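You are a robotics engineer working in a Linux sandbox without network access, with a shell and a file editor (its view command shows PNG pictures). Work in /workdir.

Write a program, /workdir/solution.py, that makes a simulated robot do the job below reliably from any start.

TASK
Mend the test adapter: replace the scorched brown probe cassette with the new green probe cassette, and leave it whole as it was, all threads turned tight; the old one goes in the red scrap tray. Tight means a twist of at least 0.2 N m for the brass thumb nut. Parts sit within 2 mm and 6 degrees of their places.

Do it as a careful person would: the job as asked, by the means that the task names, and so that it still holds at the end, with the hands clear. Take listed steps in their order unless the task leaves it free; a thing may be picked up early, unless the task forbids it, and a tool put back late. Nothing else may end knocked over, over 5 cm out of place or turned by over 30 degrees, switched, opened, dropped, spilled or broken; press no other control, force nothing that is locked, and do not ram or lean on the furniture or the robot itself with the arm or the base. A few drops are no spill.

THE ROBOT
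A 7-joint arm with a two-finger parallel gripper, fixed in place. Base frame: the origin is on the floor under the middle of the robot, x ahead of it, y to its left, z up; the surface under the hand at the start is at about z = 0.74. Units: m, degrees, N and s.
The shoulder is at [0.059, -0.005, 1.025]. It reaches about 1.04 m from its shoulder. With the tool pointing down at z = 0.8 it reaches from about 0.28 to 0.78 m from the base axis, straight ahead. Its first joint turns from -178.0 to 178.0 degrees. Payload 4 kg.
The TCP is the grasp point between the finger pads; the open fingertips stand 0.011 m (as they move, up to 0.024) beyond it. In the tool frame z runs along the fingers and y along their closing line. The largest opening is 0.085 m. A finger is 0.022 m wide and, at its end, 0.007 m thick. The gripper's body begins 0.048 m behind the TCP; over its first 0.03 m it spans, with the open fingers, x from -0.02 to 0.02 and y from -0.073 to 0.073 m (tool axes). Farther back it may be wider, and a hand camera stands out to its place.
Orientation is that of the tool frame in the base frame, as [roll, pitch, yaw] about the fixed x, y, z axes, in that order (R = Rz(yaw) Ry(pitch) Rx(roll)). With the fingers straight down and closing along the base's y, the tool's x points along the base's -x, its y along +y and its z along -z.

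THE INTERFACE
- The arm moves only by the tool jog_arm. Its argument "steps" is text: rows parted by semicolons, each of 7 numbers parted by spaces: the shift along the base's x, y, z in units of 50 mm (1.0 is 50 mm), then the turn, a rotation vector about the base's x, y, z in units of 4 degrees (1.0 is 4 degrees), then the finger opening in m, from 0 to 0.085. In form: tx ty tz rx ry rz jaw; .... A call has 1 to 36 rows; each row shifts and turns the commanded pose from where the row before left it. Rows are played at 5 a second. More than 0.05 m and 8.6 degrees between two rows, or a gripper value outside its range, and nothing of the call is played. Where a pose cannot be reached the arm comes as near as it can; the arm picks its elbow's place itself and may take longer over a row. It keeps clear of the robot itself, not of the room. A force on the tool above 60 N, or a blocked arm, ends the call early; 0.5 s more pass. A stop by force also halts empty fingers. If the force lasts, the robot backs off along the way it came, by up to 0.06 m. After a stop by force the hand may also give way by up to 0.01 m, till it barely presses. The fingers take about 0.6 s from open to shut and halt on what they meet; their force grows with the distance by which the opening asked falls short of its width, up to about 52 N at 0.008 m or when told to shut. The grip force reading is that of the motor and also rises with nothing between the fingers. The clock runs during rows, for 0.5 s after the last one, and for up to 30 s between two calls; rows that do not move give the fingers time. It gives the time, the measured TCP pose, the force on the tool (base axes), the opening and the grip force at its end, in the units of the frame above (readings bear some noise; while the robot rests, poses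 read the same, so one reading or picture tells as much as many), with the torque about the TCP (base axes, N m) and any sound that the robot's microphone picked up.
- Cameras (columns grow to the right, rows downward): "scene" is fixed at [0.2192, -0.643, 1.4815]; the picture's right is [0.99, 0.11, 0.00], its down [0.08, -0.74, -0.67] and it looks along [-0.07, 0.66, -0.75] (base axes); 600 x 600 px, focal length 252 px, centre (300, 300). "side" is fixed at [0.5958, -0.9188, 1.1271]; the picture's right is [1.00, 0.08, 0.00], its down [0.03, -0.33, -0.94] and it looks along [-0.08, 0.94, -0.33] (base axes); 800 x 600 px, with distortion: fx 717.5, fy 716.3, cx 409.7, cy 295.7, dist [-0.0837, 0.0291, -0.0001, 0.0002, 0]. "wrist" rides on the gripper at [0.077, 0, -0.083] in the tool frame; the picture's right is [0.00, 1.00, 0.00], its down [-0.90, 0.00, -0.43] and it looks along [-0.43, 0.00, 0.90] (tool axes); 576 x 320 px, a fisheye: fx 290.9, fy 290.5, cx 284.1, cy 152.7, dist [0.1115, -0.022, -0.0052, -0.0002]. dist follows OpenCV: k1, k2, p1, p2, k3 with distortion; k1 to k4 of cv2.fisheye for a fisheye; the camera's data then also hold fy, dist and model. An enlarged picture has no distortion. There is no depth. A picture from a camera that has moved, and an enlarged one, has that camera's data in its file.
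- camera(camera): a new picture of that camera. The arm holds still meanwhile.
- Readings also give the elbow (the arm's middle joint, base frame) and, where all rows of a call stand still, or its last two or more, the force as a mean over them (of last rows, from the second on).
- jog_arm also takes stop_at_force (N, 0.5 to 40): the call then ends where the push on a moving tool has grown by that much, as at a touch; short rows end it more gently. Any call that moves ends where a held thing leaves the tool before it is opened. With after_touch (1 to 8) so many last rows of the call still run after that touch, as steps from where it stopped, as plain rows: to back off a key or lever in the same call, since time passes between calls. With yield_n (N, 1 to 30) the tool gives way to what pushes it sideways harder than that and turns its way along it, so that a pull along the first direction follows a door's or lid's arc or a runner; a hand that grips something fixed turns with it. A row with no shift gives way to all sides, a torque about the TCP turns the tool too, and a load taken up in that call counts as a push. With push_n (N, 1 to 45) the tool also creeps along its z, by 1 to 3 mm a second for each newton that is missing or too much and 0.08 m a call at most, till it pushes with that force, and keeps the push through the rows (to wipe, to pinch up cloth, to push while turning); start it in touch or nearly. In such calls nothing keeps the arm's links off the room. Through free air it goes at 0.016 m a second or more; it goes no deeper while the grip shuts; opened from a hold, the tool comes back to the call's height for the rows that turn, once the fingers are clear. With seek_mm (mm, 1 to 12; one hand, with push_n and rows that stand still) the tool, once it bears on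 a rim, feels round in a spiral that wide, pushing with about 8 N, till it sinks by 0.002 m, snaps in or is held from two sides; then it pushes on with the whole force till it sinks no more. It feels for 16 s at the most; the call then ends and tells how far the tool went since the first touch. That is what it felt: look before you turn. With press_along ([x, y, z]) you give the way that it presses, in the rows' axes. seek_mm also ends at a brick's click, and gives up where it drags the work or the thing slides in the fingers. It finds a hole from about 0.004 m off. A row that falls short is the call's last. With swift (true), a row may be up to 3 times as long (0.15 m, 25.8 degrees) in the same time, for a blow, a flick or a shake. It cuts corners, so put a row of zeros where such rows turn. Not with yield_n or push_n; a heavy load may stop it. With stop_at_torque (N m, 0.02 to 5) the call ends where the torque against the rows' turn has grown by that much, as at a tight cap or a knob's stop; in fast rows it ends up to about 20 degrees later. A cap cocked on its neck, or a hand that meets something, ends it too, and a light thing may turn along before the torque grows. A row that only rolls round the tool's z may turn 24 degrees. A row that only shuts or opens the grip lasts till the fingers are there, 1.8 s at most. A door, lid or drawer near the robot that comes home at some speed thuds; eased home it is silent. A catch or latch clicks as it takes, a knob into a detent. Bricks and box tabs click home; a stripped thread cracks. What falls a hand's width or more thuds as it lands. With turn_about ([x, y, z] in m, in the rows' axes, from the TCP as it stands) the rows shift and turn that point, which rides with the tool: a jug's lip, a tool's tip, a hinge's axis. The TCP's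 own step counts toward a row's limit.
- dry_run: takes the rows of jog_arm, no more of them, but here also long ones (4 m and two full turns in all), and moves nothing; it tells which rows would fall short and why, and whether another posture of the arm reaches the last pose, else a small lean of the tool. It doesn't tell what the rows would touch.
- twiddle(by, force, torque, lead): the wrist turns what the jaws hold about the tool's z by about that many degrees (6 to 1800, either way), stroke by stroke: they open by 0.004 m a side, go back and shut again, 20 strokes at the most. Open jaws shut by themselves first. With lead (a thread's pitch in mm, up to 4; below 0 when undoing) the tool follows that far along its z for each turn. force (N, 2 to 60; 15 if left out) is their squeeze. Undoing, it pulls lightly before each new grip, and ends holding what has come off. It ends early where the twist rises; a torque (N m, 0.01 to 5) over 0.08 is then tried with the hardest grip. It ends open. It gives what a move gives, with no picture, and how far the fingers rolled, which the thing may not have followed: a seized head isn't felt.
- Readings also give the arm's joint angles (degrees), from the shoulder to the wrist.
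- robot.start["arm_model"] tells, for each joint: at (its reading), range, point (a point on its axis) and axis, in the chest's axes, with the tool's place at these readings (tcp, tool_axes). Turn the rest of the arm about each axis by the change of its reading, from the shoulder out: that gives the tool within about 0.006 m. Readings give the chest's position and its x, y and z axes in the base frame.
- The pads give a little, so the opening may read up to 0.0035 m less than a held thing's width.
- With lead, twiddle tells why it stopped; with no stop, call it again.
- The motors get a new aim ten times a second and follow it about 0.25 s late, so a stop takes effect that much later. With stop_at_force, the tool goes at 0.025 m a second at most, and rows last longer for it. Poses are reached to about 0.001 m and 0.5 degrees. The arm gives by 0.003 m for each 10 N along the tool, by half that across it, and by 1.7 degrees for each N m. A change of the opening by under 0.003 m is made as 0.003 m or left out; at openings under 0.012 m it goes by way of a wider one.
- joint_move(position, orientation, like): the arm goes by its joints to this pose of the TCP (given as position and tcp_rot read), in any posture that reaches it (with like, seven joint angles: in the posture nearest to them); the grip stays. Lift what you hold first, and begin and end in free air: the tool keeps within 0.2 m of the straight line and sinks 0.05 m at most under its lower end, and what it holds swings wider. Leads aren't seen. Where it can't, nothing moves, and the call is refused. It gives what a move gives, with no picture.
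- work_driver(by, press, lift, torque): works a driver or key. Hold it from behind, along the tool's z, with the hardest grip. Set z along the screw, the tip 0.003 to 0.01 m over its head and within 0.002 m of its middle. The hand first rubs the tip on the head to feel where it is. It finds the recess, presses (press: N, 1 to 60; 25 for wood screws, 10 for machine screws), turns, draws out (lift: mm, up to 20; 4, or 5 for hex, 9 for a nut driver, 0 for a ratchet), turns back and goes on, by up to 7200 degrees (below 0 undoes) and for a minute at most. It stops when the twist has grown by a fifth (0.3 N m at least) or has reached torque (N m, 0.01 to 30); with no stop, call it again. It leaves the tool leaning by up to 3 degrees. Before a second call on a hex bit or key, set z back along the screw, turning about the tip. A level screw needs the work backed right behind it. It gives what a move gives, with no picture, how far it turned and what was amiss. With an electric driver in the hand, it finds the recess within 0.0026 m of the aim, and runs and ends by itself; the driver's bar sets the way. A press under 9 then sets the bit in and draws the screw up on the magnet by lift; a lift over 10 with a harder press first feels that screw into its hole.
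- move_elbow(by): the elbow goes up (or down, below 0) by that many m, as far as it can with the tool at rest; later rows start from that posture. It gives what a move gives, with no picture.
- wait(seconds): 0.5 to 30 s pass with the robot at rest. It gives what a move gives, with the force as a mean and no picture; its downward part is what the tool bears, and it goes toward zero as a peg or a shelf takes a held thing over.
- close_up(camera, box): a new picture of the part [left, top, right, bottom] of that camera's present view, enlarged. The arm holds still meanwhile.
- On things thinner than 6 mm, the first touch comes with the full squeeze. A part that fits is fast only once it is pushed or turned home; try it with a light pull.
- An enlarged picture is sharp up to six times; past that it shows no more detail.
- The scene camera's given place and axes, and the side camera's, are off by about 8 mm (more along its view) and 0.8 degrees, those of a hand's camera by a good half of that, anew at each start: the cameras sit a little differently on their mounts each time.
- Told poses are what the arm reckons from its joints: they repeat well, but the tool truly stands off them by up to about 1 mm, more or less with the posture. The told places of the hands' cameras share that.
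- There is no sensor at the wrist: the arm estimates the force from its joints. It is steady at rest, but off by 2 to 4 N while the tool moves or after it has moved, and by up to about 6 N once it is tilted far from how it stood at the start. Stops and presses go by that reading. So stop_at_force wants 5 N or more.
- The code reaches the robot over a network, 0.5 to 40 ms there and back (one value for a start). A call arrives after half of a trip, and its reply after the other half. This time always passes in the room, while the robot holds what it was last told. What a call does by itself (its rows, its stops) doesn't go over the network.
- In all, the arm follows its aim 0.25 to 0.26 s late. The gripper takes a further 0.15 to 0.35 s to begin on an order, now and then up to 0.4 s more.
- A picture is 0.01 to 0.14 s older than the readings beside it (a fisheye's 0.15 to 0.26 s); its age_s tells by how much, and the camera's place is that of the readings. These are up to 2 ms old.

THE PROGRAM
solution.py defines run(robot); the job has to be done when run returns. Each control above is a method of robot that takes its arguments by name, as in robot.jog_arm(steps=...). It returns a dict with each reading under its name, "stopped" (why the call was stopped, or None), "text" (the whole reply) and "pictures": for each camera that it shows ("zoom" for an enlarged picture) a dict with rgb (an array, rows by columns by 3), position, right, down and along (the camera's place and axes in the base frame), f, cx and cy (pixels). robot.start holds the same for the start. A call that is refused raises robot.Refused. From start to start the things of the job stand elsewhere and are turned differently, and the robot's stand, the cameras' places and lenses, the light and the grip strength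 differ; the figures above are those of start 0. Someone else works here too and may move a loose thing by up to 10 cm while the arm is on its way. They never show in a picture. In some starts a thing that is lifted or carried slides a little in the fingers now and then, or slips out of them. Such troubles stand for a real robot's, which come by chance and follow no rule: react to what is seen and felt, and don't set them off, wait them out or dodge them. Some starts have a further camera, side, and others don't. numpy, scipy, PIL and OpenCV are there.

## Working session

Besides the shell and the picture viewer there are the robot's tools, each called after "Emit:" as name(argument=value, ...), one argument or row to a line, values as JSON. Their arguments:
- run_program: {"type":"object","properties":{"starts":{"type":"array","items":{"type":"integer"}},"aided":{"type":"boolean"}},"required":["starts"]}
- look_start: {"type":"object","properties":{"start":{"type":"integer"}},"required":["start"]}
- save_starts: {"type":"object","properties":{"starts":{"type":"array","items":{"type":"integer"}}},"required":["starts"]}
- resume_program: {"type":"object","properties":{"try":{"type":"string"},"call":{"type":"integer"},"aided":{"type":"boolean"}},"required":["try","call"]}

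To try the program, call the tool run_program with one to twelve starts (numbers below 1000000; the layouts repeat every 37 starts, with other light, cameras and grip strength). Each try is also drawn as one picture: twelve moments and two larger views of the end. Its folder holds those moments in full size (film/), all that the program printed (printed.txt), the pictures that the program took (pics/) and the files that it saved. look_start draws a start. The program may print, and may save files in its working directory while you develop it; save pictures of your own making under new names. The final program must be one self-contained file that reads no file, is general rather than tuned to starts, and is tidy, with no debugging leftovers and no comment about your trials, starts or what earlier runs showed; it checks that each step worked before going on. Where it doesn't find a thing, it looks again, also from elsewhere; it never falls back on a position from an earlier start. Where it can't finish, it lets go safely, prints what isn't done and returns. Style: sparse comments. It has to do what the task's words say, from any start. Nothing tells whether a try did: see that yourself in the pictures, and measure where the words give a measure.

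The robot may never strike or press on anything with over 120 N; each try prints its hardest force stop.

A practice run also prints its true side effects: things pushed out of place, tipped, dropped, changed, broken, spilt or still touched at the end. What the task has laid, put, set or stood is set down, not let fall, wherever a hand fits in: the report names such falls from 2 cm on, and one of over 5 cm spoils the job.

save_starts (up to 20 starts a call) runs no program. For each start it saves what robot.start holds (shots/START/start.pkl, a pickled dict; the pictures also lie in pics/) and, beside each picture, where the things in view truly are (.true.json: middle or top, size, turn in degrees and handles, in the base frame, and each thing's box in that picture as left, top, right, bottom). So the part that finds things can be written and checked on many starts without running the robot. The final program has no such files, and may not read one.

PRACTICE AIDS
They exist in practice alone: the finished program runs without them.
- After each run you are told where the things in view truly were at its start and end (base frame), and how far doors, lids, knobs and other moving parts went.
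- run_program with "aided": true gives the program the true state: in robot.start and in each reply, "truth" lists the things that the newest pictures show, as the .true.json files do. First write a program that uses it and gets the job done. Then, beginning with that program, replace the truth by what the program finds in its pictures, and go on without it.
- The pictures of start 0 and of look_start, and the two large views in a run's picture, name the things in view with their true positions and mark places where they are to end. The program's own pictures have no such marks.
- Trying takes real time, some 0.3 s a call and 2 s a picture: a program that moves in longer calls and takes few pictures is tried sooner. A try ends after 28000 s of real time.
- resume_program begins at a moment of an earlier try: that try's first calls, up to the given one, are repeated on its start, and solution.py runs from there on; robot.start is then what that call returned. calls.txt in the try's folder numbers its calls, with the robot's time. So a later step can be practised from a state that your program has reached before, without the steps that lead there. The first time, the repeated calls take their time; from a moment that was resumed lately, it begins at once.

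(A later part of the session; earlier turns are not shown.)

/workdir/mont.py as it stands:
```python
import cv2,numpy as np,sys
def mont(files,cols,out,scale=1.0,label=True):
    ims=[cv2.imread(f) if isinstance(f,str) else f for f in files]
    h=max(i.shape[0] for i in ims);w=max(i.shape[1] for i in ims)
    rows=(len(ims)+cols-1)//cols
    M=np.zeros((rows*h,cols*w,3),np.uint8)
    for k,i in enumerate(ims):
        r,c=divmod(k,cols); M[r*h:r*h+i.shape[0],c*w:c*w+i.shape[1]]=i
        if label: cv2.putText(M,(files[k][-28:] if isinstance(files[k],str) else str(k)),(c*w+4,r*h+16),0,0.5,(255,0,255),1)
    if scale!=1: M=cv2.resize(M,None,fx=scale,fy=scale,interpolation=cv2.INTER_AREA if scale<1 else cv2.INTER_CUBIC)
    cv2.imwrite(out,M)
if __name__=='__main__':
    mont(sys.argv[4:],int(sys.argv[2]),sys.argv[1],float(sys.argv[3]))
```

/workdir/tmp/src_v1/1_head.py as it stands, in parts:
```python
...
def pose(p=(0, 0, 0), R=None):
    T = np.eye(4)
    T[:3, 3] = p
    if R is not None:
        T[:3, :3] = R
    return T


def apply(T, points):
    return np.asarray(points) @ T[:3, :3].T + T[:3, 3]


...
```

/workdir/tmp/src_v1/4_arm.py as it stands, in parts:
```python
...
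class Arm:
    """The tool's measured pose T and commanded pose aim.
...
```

View /workdir/runs/015_start36/film.png

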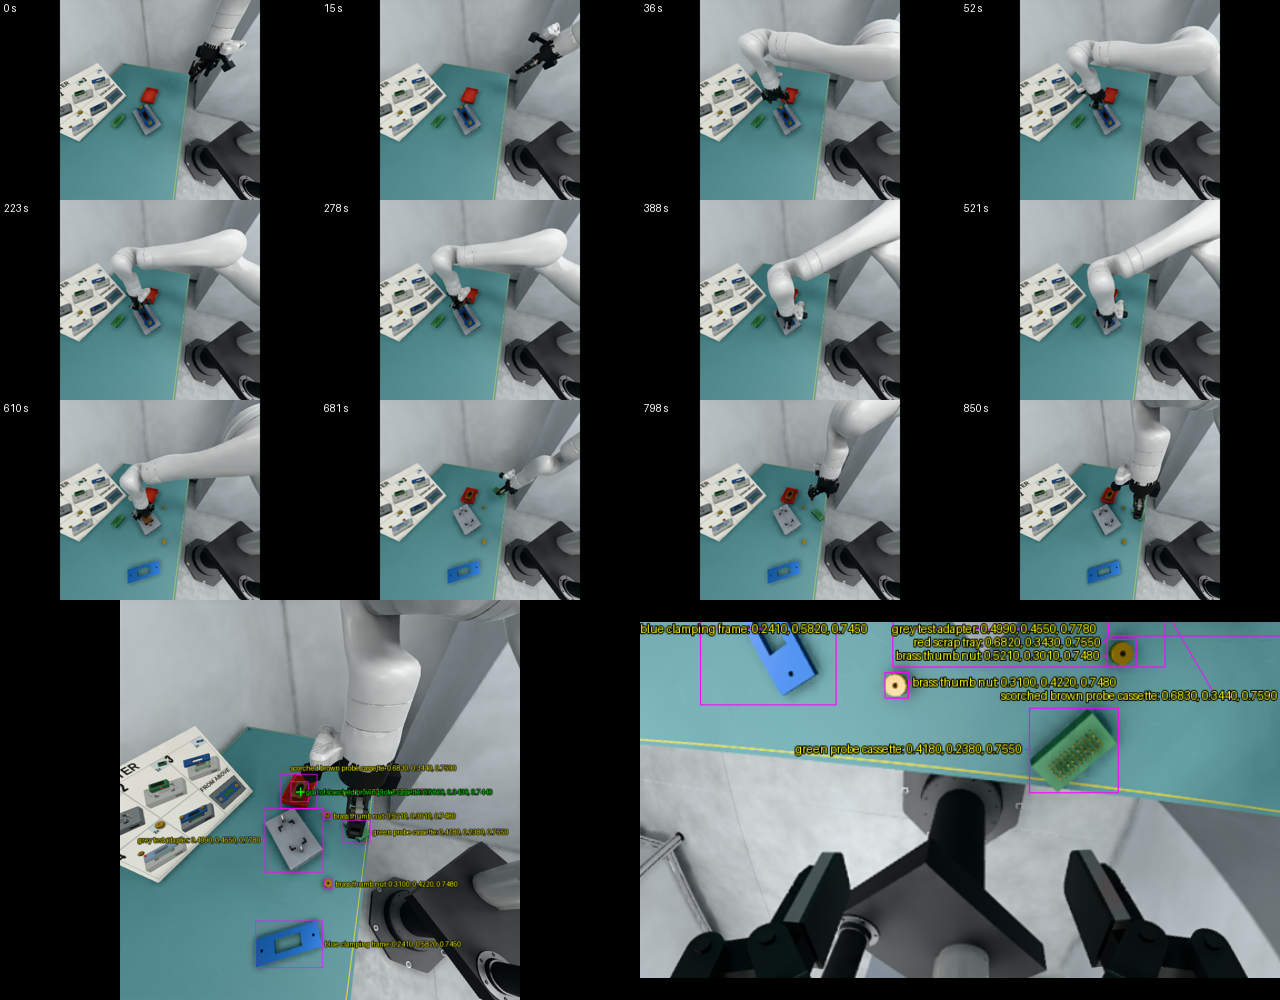

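```bash
cd /workdir && sed -n '/> put_on new/,$p' runs/015_start36/log.txt | sed -e 's/^ *//' | grep -v TRUTH | cut -c1-200 | sed -n '/free_spot new = \[0.4/,$p' | tail -n +1 | awk '/does not get there/{c++} c<4' | tail -42; echo; echo ======; sed -n '/> put_on new/,$p' runs/015_start23/log.txt | sed -e 's/^ *//' | cut -c1-200 | head -42
```

```text
< free_spot new = [0.42, 0.3, 0.74] (0.2s)
< choose . . = [<0.4089 0.2945 0.7664 y14.6 t-41.6> <0.4200 0.3000 0.7400 y15.0 t0.0>] (0.0s)
. jog_arm 21 12 t 730.7 [0.6534, 0.057, 0.867] [-179.9, -34.9, -60.5] F [1.2, -0.4, -1.3] w 0.0491 J7 -44.3  
. jog_arm 8 t 732.8 [0.4784, 0.0398, 0.8667] [-179.9, -34.9, -60.5] F [1.2, 0.0, 0.2] w 0.0491 J7 -34.5  
. jog_arm 12 t 737.2 [0.3277, 0.2723, 0.8603] [-179.6, -41.4, 14.2] F [0.0, -0.7, -1.0] w 0.0491 J7 17.6  
. jog_arm 3 t 738.3 [0.3278, 0.2724, 0.8616] [179.9, -41.6, 15.0] F [-0.9, -1.2, -0.2] w 0.0491 J7 19.5  
. jog_arm 3 t 739.4 [0.3277, 0.2725, 0.8617] [-179.2, -41.5, 14.5] F [-0.5, -0.4, 0.5] w 0.0491 J7 20.7  
. camera v35
fit [v35] green n 105 score 0.85 <0.3393 0.2786 0.8360 y14.8 t5.6> d [0.6, 0.4, 0.7] (2.9s)
< feel v35 = 0.001058 (2.9s)
. jog_arm 3 12 t 743.3 [0.3275, 0.2726, 0.8653] [-179.1, -41.6, 14.5] F [0.1, -0.2, -1.8] w 0.0491 J7 21.7  
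. jog_arm 5 t 744.8 [0.4094, 0.2936, 0.8649] [-179.4, -41.6, 14.6] F [1.3, -0.6, -0.1] w 0.0491 J7 34.5  
. jog_arm 3 t 745.9 [0.4091, 0.2951, 0.865] [-179.3, -41.6, 14.6] F [0.2, -1.5, -0.2] w 0.0491 J7 34.6  
. jog_arm 20 10 t 750.5 [0.4094, 0.2952, 0.7797] [-179.5, -41.5, 14.7] F [-0.2, 0.1, 3.5] w 0.0491 J7 20.0  
> lower <0.4089 0.2945 0.7664 y14.6 t-41.6>
. jog_arm 12 7 t 752.2 [0.4091, 0.2951, 0.775] [-179.8, -41.9, 14.9] F [-1.3, -1.2, 1.6] w 0.0491 J7 18.9 stopped in row 6: TOUCH 
. jog_arm 10 7 t 753.5 [0.4092, 0.2951, 0.775] [-179.8, -41.9, 14.9] F [-0.6, -1.2, 0.9] w 0.0491 J7 18.7 stopped in row 4: TOUCH 
< lower = 0.008604 (0.8s)
< free_spot new = [0.51, 0.2, 0.74] (0.2s)
< choose . . = [<0.4948 0.1972 0.7643 y-0.1 t-47.1> <0.5100 0.2000 0.7400 y0.0 t0.0>] (0.0s)
. jog_arm 20 12 t 758.2 [0.409, 0.2957, 0.8647] [-179.7, -41.8, 14.9] F [1.5, -1.1, -1.3] w 0.0491 J7 34.2  
. jog_arm 6 t 759.6 [0.3978, 0.2154, 0.8606] [-179.3, -46.0, 2.9] F [0.6, -0.3, -0.2] w 0.0491 J7 17.2  {'out of reach, approached as far as the arm can': 'row 4 (row 4: joint 4 at its end (1 is at th
. jog_arm 6 t 761.3 [0.3978, 0.2158, 0.8608] [-179.3, -46.0, 2.9] F [0.6, -0.3, -0.2] w 0.0491 J7 17.3  
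. jog_arm 3 t 762.5 [0.4029, 0.235, 0.8623] [-179.2, -45.1, 6.1] F [-0.1, -0.9, 0.2] w 0.0491 J7 22.2  
! park Trouble('the arm does not get there')
! free_hand Trouble('the arm does not get there')
> free_hand
. wait 0.5 t 763.5 [0.4028, 0.2351, 0.8621] [-179.2, -45.1, 6.1] F [-0.1, -1.0, 0.3] w 0.0491 J7 22.2  
> park new
< free_spot new = [0.51, 0.2, 0.74] (0.3s)
< choose . . = [<0.4948 0.1972 0.7643 y-0.1 t-47.1> <0.5100 0.2000 0.7400 y0.0 t0.0>] (0.0s)
. jog_arm 3 t 764.8 [0.3977, 0.2165, 0.861] [-179.5, -46.1, 3.0] F [1.1, -0.5, -0.2] w 0.0491 J7 17.6  
. jog_arm 6 t 766.5 [0.3978, 0.2166, 0.8612] [-179.4, -46.1, 3.0] F [1.2, -0.4, -0.2] w 0.0491 J7 17.6  
. jog_arm 3 t 767.6 [0.4032, 0.2369, 0.863] [-179.2, -45.0, 5.7] F [-1.3, -1.3, -1.7] w 0.0491 J7 22.8  
! park Trouble('the arm does not get there')

======
> put_on new
> take new
> approach new
< choose . . = [<0.6035 0.6244 0.7660 y18.0 t-25.0> 0.07] (0.5s)
. jog_arm 17 t 673.4 [0.5267, 0.5691, 0.8619] [180.0, -25.9, 18.1] F [-1.6, 0.2, 0.5] w 0.07 J7 -44.6  
. jog_arm 4 t 674.7 [0.5609, 0.6108, 0.8614] [179.9, -25.6, 18.1] F [-1.1, 2.0, -0.1] w 0.07 J7 -41.9  
. jog_arm 3 t 675.8 [0.5616, 0.6117, 0.8617] [-179.7, -25.3, 18.0] F [-1.0, 1.6, 0.9] w 0.07 J7 -41.6  
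. jog_arm 3 t 676.9 [0.562, 0.6102, 0.8621] [179.8, -24.9, 18.1] F [-1.8, 1.9, -1.1] w 0.07 J7 -41.3  
. jog_arm 3 t 678.1 [0.5608, 0.6106, 0.8623] [179.9, -24.9, 18.1] F [-1.1, 1.9, -0.1] w 0.07 J7 -41.4  
. close_up v32
fit [v32] green n 3 score 0.56 <0.6154 0.6279 0.7400 y18.3 t0.0> d [5.7, 1.5, 0.0] (0.1s)
. jog_arm 3 t 679.4 [0.5663, 0.6115, 0.8619] [179.8, -24.9, 18.1] F [-0.9, 1.5, 2.1] w 0.07 J7 -40.9  
. jog_arm 29 8 t 685.7 [0.6091, 0.6249, 0.7669] [179.8, -24.9, 18.1] F [-3.8, -0.1, -1.8] w 0.07 J7 -39.4  
TRUTH new [([0.57, 0.696, 0.755], 11.0, 0)]
. jog_arm 3 t 686.8 [0.6097, 0.6262, 0.7667] [179.9, -24.9, 18.1] F [-3.5, -0.9, -0.6] w 0.07 J7 -39.4  
> shut_on new
. close_up v33
fit [v33] green n 3 score -0.50 <0.6154 0.6278 0.7400 y18.3 t0.0> d [0.0, -0.1, 0.0] (0.2s)
! shut_on Trouble('the green cassette is not between the fingers')
! take Trouble('the green cassette is not between the fingers')
! put_on Trouble('the green cassette is not between the fingers')
> free_hand
. wait 0.5 t 688.0 [0.6097, 0.6262, 0.7667] [179.9, -24.9, 18.1] F [-3.5, -1.0, -0.6] w 0.07 J7 -39.4  
. jog_arm 3 t 689.5 [0.6097, 0.6262, 0.7667] [179.9, -24.9, 18.1] F [-3.5, -1.0, -0.7] w 0.082 J7 -39.4  
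. jog_arm 22 12 t 694.4 [0.6059, 0.6222, 0.8628] [179.9, -24.9, 18.1] F [-3.2, -0.2, -1.7] w 0.082 J7 -37.0  
> search new
< choose . = [<0.5701 0.5767 0.9479 y-3.2 t-20.0>] (0.0s)
. jog_arm 6 t 696.1 [0.5702, 0.5778, 0.9488] [-164.8, -12.7, -2.9] F [-1.1, 1.5, -1.7] w 0.0852 J7 -48.7  
. jog_arm 3 t 697.2 [0.5705, 0.5765, 0.9477] [-164.3, -12.9, -3.0] F [-2.5, 1.2, -0.1] w 0.0852 J7 -48.5  
. camera v34
< choose . = [<0.5701 0.5767 0.9479 y100.3 t-20.0>] (0.0s)
. jog_arm 15 t 700.9 [0.5705, 0.5766, 0.9473] [164.7, -12.8, 100.2] F [0.8, 0.7, -0.6] w 0.0852 J7 45.7  
. camera v35
< sightings new [v34 v35] [0.6154, 0.6279, 0.76] 0.25 = [<0.5704 0.6969 0.7500 y12.0 t0.0>] (1.2s)
> recognise new <0.5704 0.6969 0.7500 y12.0 t0.0>
< choose . = [<0.5416 0.6576 0.8645 y-4.8 t-25.0>] (0.0s)
. jog_arm 15 t 705.5 [0.542, 0.6571, 0.8643] [-158.7, -13.5, -4.9] F [-0.8, -0.5, 0.1] w 0.0852 J7 -53.9  
. close_up v36
< choose . = [<0.5416 0.6576 0.8645 y112.3 t-25.0>] (0.0s)
. jog_arm 17 t 709.5 [0.5419, 0.6572, 0.8645] [159.0, -13.9, 112.2] F [-1.2, 2.2, -3.0] w 0.0852 J7 49.8  
. close_up v37
< sightings new [v36 v37] [0.5704, 0.6969, 0.76] 0.095 arr = [<0.5704 0.6969 0.7500 y12.0 t0.0>] (0.7s)
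```

```bash
cd /workdir && python3 - <<'E'
from dev import *
st=pickle.load(open('shots/36/start.pkl','rb'))
class R: start=st
a=Arm(R); print(a.upper,a.fore,a.hand,a.shoulder, st['arm_model']['range'])
T=pose((0.3978,0.2154,0.8606),Rotation.from_euler('xyz',[-179.3,-46,2.9],degrees=True).as_matrix())
w=apply(T,-a.hand*Z)-a.shoulder; print(w,np.linalg.norm(w))
E
grep -h "out of reach" runs/015_*/log.txt | sed -e 's/^ *//' | cut -c1-420 | awk 'NR%6==1' | head -12; sed -n '/> put_on new/,$p' runs/015_start23/log.txt | sed -e 's/^ *//' | cut -c1-200 | sed -n '43,200p' | grep -v "jog_arm 3 \|choose \. =" | head -75
```

```text
0.4208052875143087 0.3144430155051945 0.30950008077543373 [0.06   0.     1.0246] [[-175.0, 175.0], [-126.0, 126.0], [-175.0, 175.0], [2.0, 145.0], [-175.0, 175.0], [-117.0, 117.0], [-175.0, 175.0]]
[0.1157 0.2004 0.051 ] 0.2368967431352351
. jog_arm 11 t 742.5 [0.1995, 0.4028, 0.863] [-179.4, -38.2, 61.7] F [-0.3, 0.6, -2.1] w 0.048 J7 -73.1  {'out of reach, approached as far as the arm can': 'row 8 (row 8: joint 4 at its end (1 is at the shoulder); short by 0.015 m and 6.0 degrees)'}
. jog_arm 17 t 1122.5 [-0.0064, 0.2507, 0.9083] [-180.0, -0.2, 123.3] F [-1.0, 2.0, 1.8] w 0.0853 J7 -3.3  {'out of reach, approached as far as the arm can': "row 11 (row 11: the arm would meet the robot's body; short by 0.0 m and 7.0 degrees)"}
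< sightings new [v36 v37] [0.5704, 0.6969, 0.76] 0.095 [0.74] = [<0.5704 0.6969 0.7400 y12.0 t0.0>] (0.2s)
fit [v36 v37] green n 18 score 0.99 <0.5700 0.6980 0.7400 y11.1 t1.8> d [-0.4, 1.1, -10.0] (0.3s)
< recognise = True (3.8s)
> put_on new
> take new
> approach new
< choose . . = [<0.5603 0.6954 0.7654 y11.1 t-40.0> 0.07] (0.3s)
. jog_arm 15 t 714.0 [0.4816, 0.679, 0.8608] [-179.7, -40.1, 11.1] F [-1.8, 2.0, 1.0] w 0.07 J7 -67.5  
. close_up v38
fit [v38] green n 3 score 1.00 <0.5703 0.6978 0.7400 y11.1 t0.0> d [0.3, 0.4, 0.0] (0.0s)
. jog_arm 34 8 t 723.7 [0.5603, 0.6964, 0.7645] [-179.7, -40.1, 11.2] F [-4.7, 1.3, 0.1] w 0.07 J7 -64.1  
> shut_on new
. close_up v39
fit [v39] green n 3 score 0.97 <0.5702 0.6975 0.7400 y11.1 t0.0> d [-0.1, -0.2, 0.0] (0.0s)
TRUTH new [([0.57, 0.699, 0.755], 11.0, 0)]
> lift new <0.5702 0.6975 0.7400 y11.1 t0.0>
. jog_arm 12 8 t 730.0 [0.5606, 0.6964, 0.7937] [-179.8, -40.1, 11.2] F [-2.5, 1.2, -2.2] w 0.048 J7 -62.6  
TRUTH new [([0.57, 0.698, 0.783], 11.0, 0)]
. jog_arm 16 12 t 733.7 [0.561, 0.6962, 0.861] [-179.8, -40.1, 11.2] F [-1.9, 1.5, -2.6] w 0.048 J7 -58.9  
TRUTH new [([0.57, 0.698, 0.851], 11.0, 0)]
. close_up v40
fit [v40] green n 105 score 0.97 <0.5712 0.6994 0.8351 y11.1 t0.1> d [1.1, 1.3, -0.1] (0.0s)
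< feel v40 = 0.001678 (0.0s)
< lift = True (2.5s)
> seat new
! choose Trouble('no way to reach it')
! seat Trouble('no way to reach it')
! put_on Trouble('no way to reach it')
> free_hand
. wait 0.5 t 734.8 [0.561, 0.6962, 0.861] [-179.8, -40.1, 11.2] F [-1.9, 1.4, -2.5] w 0.048 J7 -58.9  
TRUTH new [([0.57, 0.698, 0.85], 11.0, 0)]
> park new
< free_spot new = [0.21, 0.58, 0.74] (0.2s)
< choose . . = [<0.2083 0.5695 0.7660 y75.1 t-40.0> <0.2100 0.5800 0.7400 y75.0 t0.0>] (0.0s)
. jog_arm 17 t 739.1 [0.3085, 0.3453, 0.8614] [-179.7, -40.0, 11.2] F [-1.4, 2.5, -1.3] w 0.048 J7 -84.4  
TRUTH new [([0.318, 0.347, 0.851], 11.0, 0)]
. jog_arm 11 t 742.5 [0.1995, 0.4028, 0.863] [-179.4, -38.2, 61.7] F [-0.3, 0.6, -2.1] w 0.048 J7 -73.1  {'out of reach, approached as far as the arm can': 'row 8 (row 8: joint 4 at its end (1 is at t
TRUTH new [([0.204, 0.411, 0.852], 62.0, 2)]
. jog_arm 5 t 744.0 [0.2205, 0.4843, 0.8631] [-179.4, -38.1, 61.7] F [-0.1, 0.0, -2.5] w 0.048 J7 -85.9  
TRUTH new [([0.225, 0.492, 0.852], 62.0, 2)]
. jog_arm 6 t 745.7 [0.2206, 0.4841, 0.8631] [-179.4, -38.1, 61.7] F [-0.2, 0.0, -2.5] w 0.048 J7 -85.9  
. jog_arm 4 t 747.1 [0.2534, 0.4757, 0.8655] [-179.6, -36.3, 48.6] F [-2.8, 0.8, -2.8] w 0.048 J7 -105.2  
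TRUTH new [([0.259, 0.482, 0.854], 49.0, 4)]
! park Trouble('the arm does not get there')
! free_hand Trouble('the arm does not get there')
> free_hand
. wait 0.5 t 748.1 [0.2532, 0.4756, 0.8654] [-179.6, -36.3, 48.6] F [-2.8, 0.7, -2.8] w 0.048 J7 -105.2  
> park new
< free_spot new = [0.18, 0.53, 0.74] (0.2s)
< choose . . = [<0.1783 0.5195 0.7660 y75.1 t-40.0> <0.1800 0.5300 0.7400 y75.0 t0.0>] (0.0s)
. jog_arm 5 t 749.8 [0.1903, 0.4341, 0.8633] [-179.4, -38.1, 61.8] F [-1.7, -0.1, -1.3] w 0.048 J7 -79.9  
TRUTH new [([0.194, 0.442, 0.852], 62.0, 2)]
. jog_arm 6 t 751.5 [0.1904, 0.4342, 0.8632] [-179.4, -38.1, 61.8] F [-1.7, -0.1, -1.3] w 0.048 J7 -79.9  
TRUTH new [([0.195, 0.442, 0.852], 62.0, 2)]
. jog_arm 4 t 752.9 [0.2228, 0.426, 0.8649] [-179.5, -36.4, 48.7] F [-4.5, 1.6, -0.9] w 0.048 J7 -94.5  
TRUTH new [([0.228, 0.433, 0.854], 49.0, 4)]
! park Trouble('the arm does not get there')
! free_hand Trouble('the arm does not get there')
> let_go
. jog_arm 36 8 t 760.6 [0.2236, 0.4265, 0.7694] [-179.8, -36.7, 48.7] F [-1.4, -0.5, 0.1] w 0.048 J7 -88.6 stopped in row 36: TOUCH 
TRUTH new [([0.23, 0.433, 0.758], 49.0, 3)]
. jog_arm 12 8 t 761.7 [0.223, 0.4265, 0.7694] [-179.2, -36.6, 48.4] F [-1.4, 0.3, -1.2] w 0.048 J7 -88.2 stopped in row 3: TOUCH 
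TRUTH new [([0.229, 0.433, 0.758], 49.0, 3)]
TRUTH new [([0.228, 0.433, 0.755], 49.0, 0)]
. jog_arm 21 12 t 767.9 [0.2225, 0.4259, 0.8599] [-179.4, -36.2, 48.5] F [-1.7, 1.2, -2.9] w 0.06 J7 -94.4  
> search new
. jog_arm 10 t 772.9 [0.2569, 0.425, 0.9505] [174.0, -1.3, 12.2] F [-0.5, -0.4, 1.4] w 0.0852 J7 -175.4  {'out of reach, approached as far as the arm can': 'row 8 (row 8: joint 6, 7 at its end (1 is a
. jog_arm 6 t 774.6 [0.2567, 0.4251, 0.9505] [174.1, -1.3, 12.3] F [-0.5, -0.5, 1.3] w 0.0852 J7 -175.3  
. jog_arm 4 t 775.3 [0.2605, 0.4234, 0.9493] [174.1, -1.3, 11.8] F [-0.9, 0.9, -0.1] w 0.0852 J7 -175.3  {'out of reach, approached as far as the arm can': 'row 1 (row 1: joint 6, 7 at its end (1 is a
! search Trouble('the arm does not get there')
> free_hand
. wait 0.5 t 776.3 [0.2602, 0.4235, 0.9494] [174.1, -1.3, 11.8] F [-0.9, 0.8, -0.1] w 0.0852 J7 -175.3  
> search new
. jog_arm 4 t 778.8 [0.2313, 0.4319, 0.9594] [179.8, 0.0, 18.3] F [1.2, 0.0, -2.8] w 0.0852 J7 -171.5  
. camera v41
```

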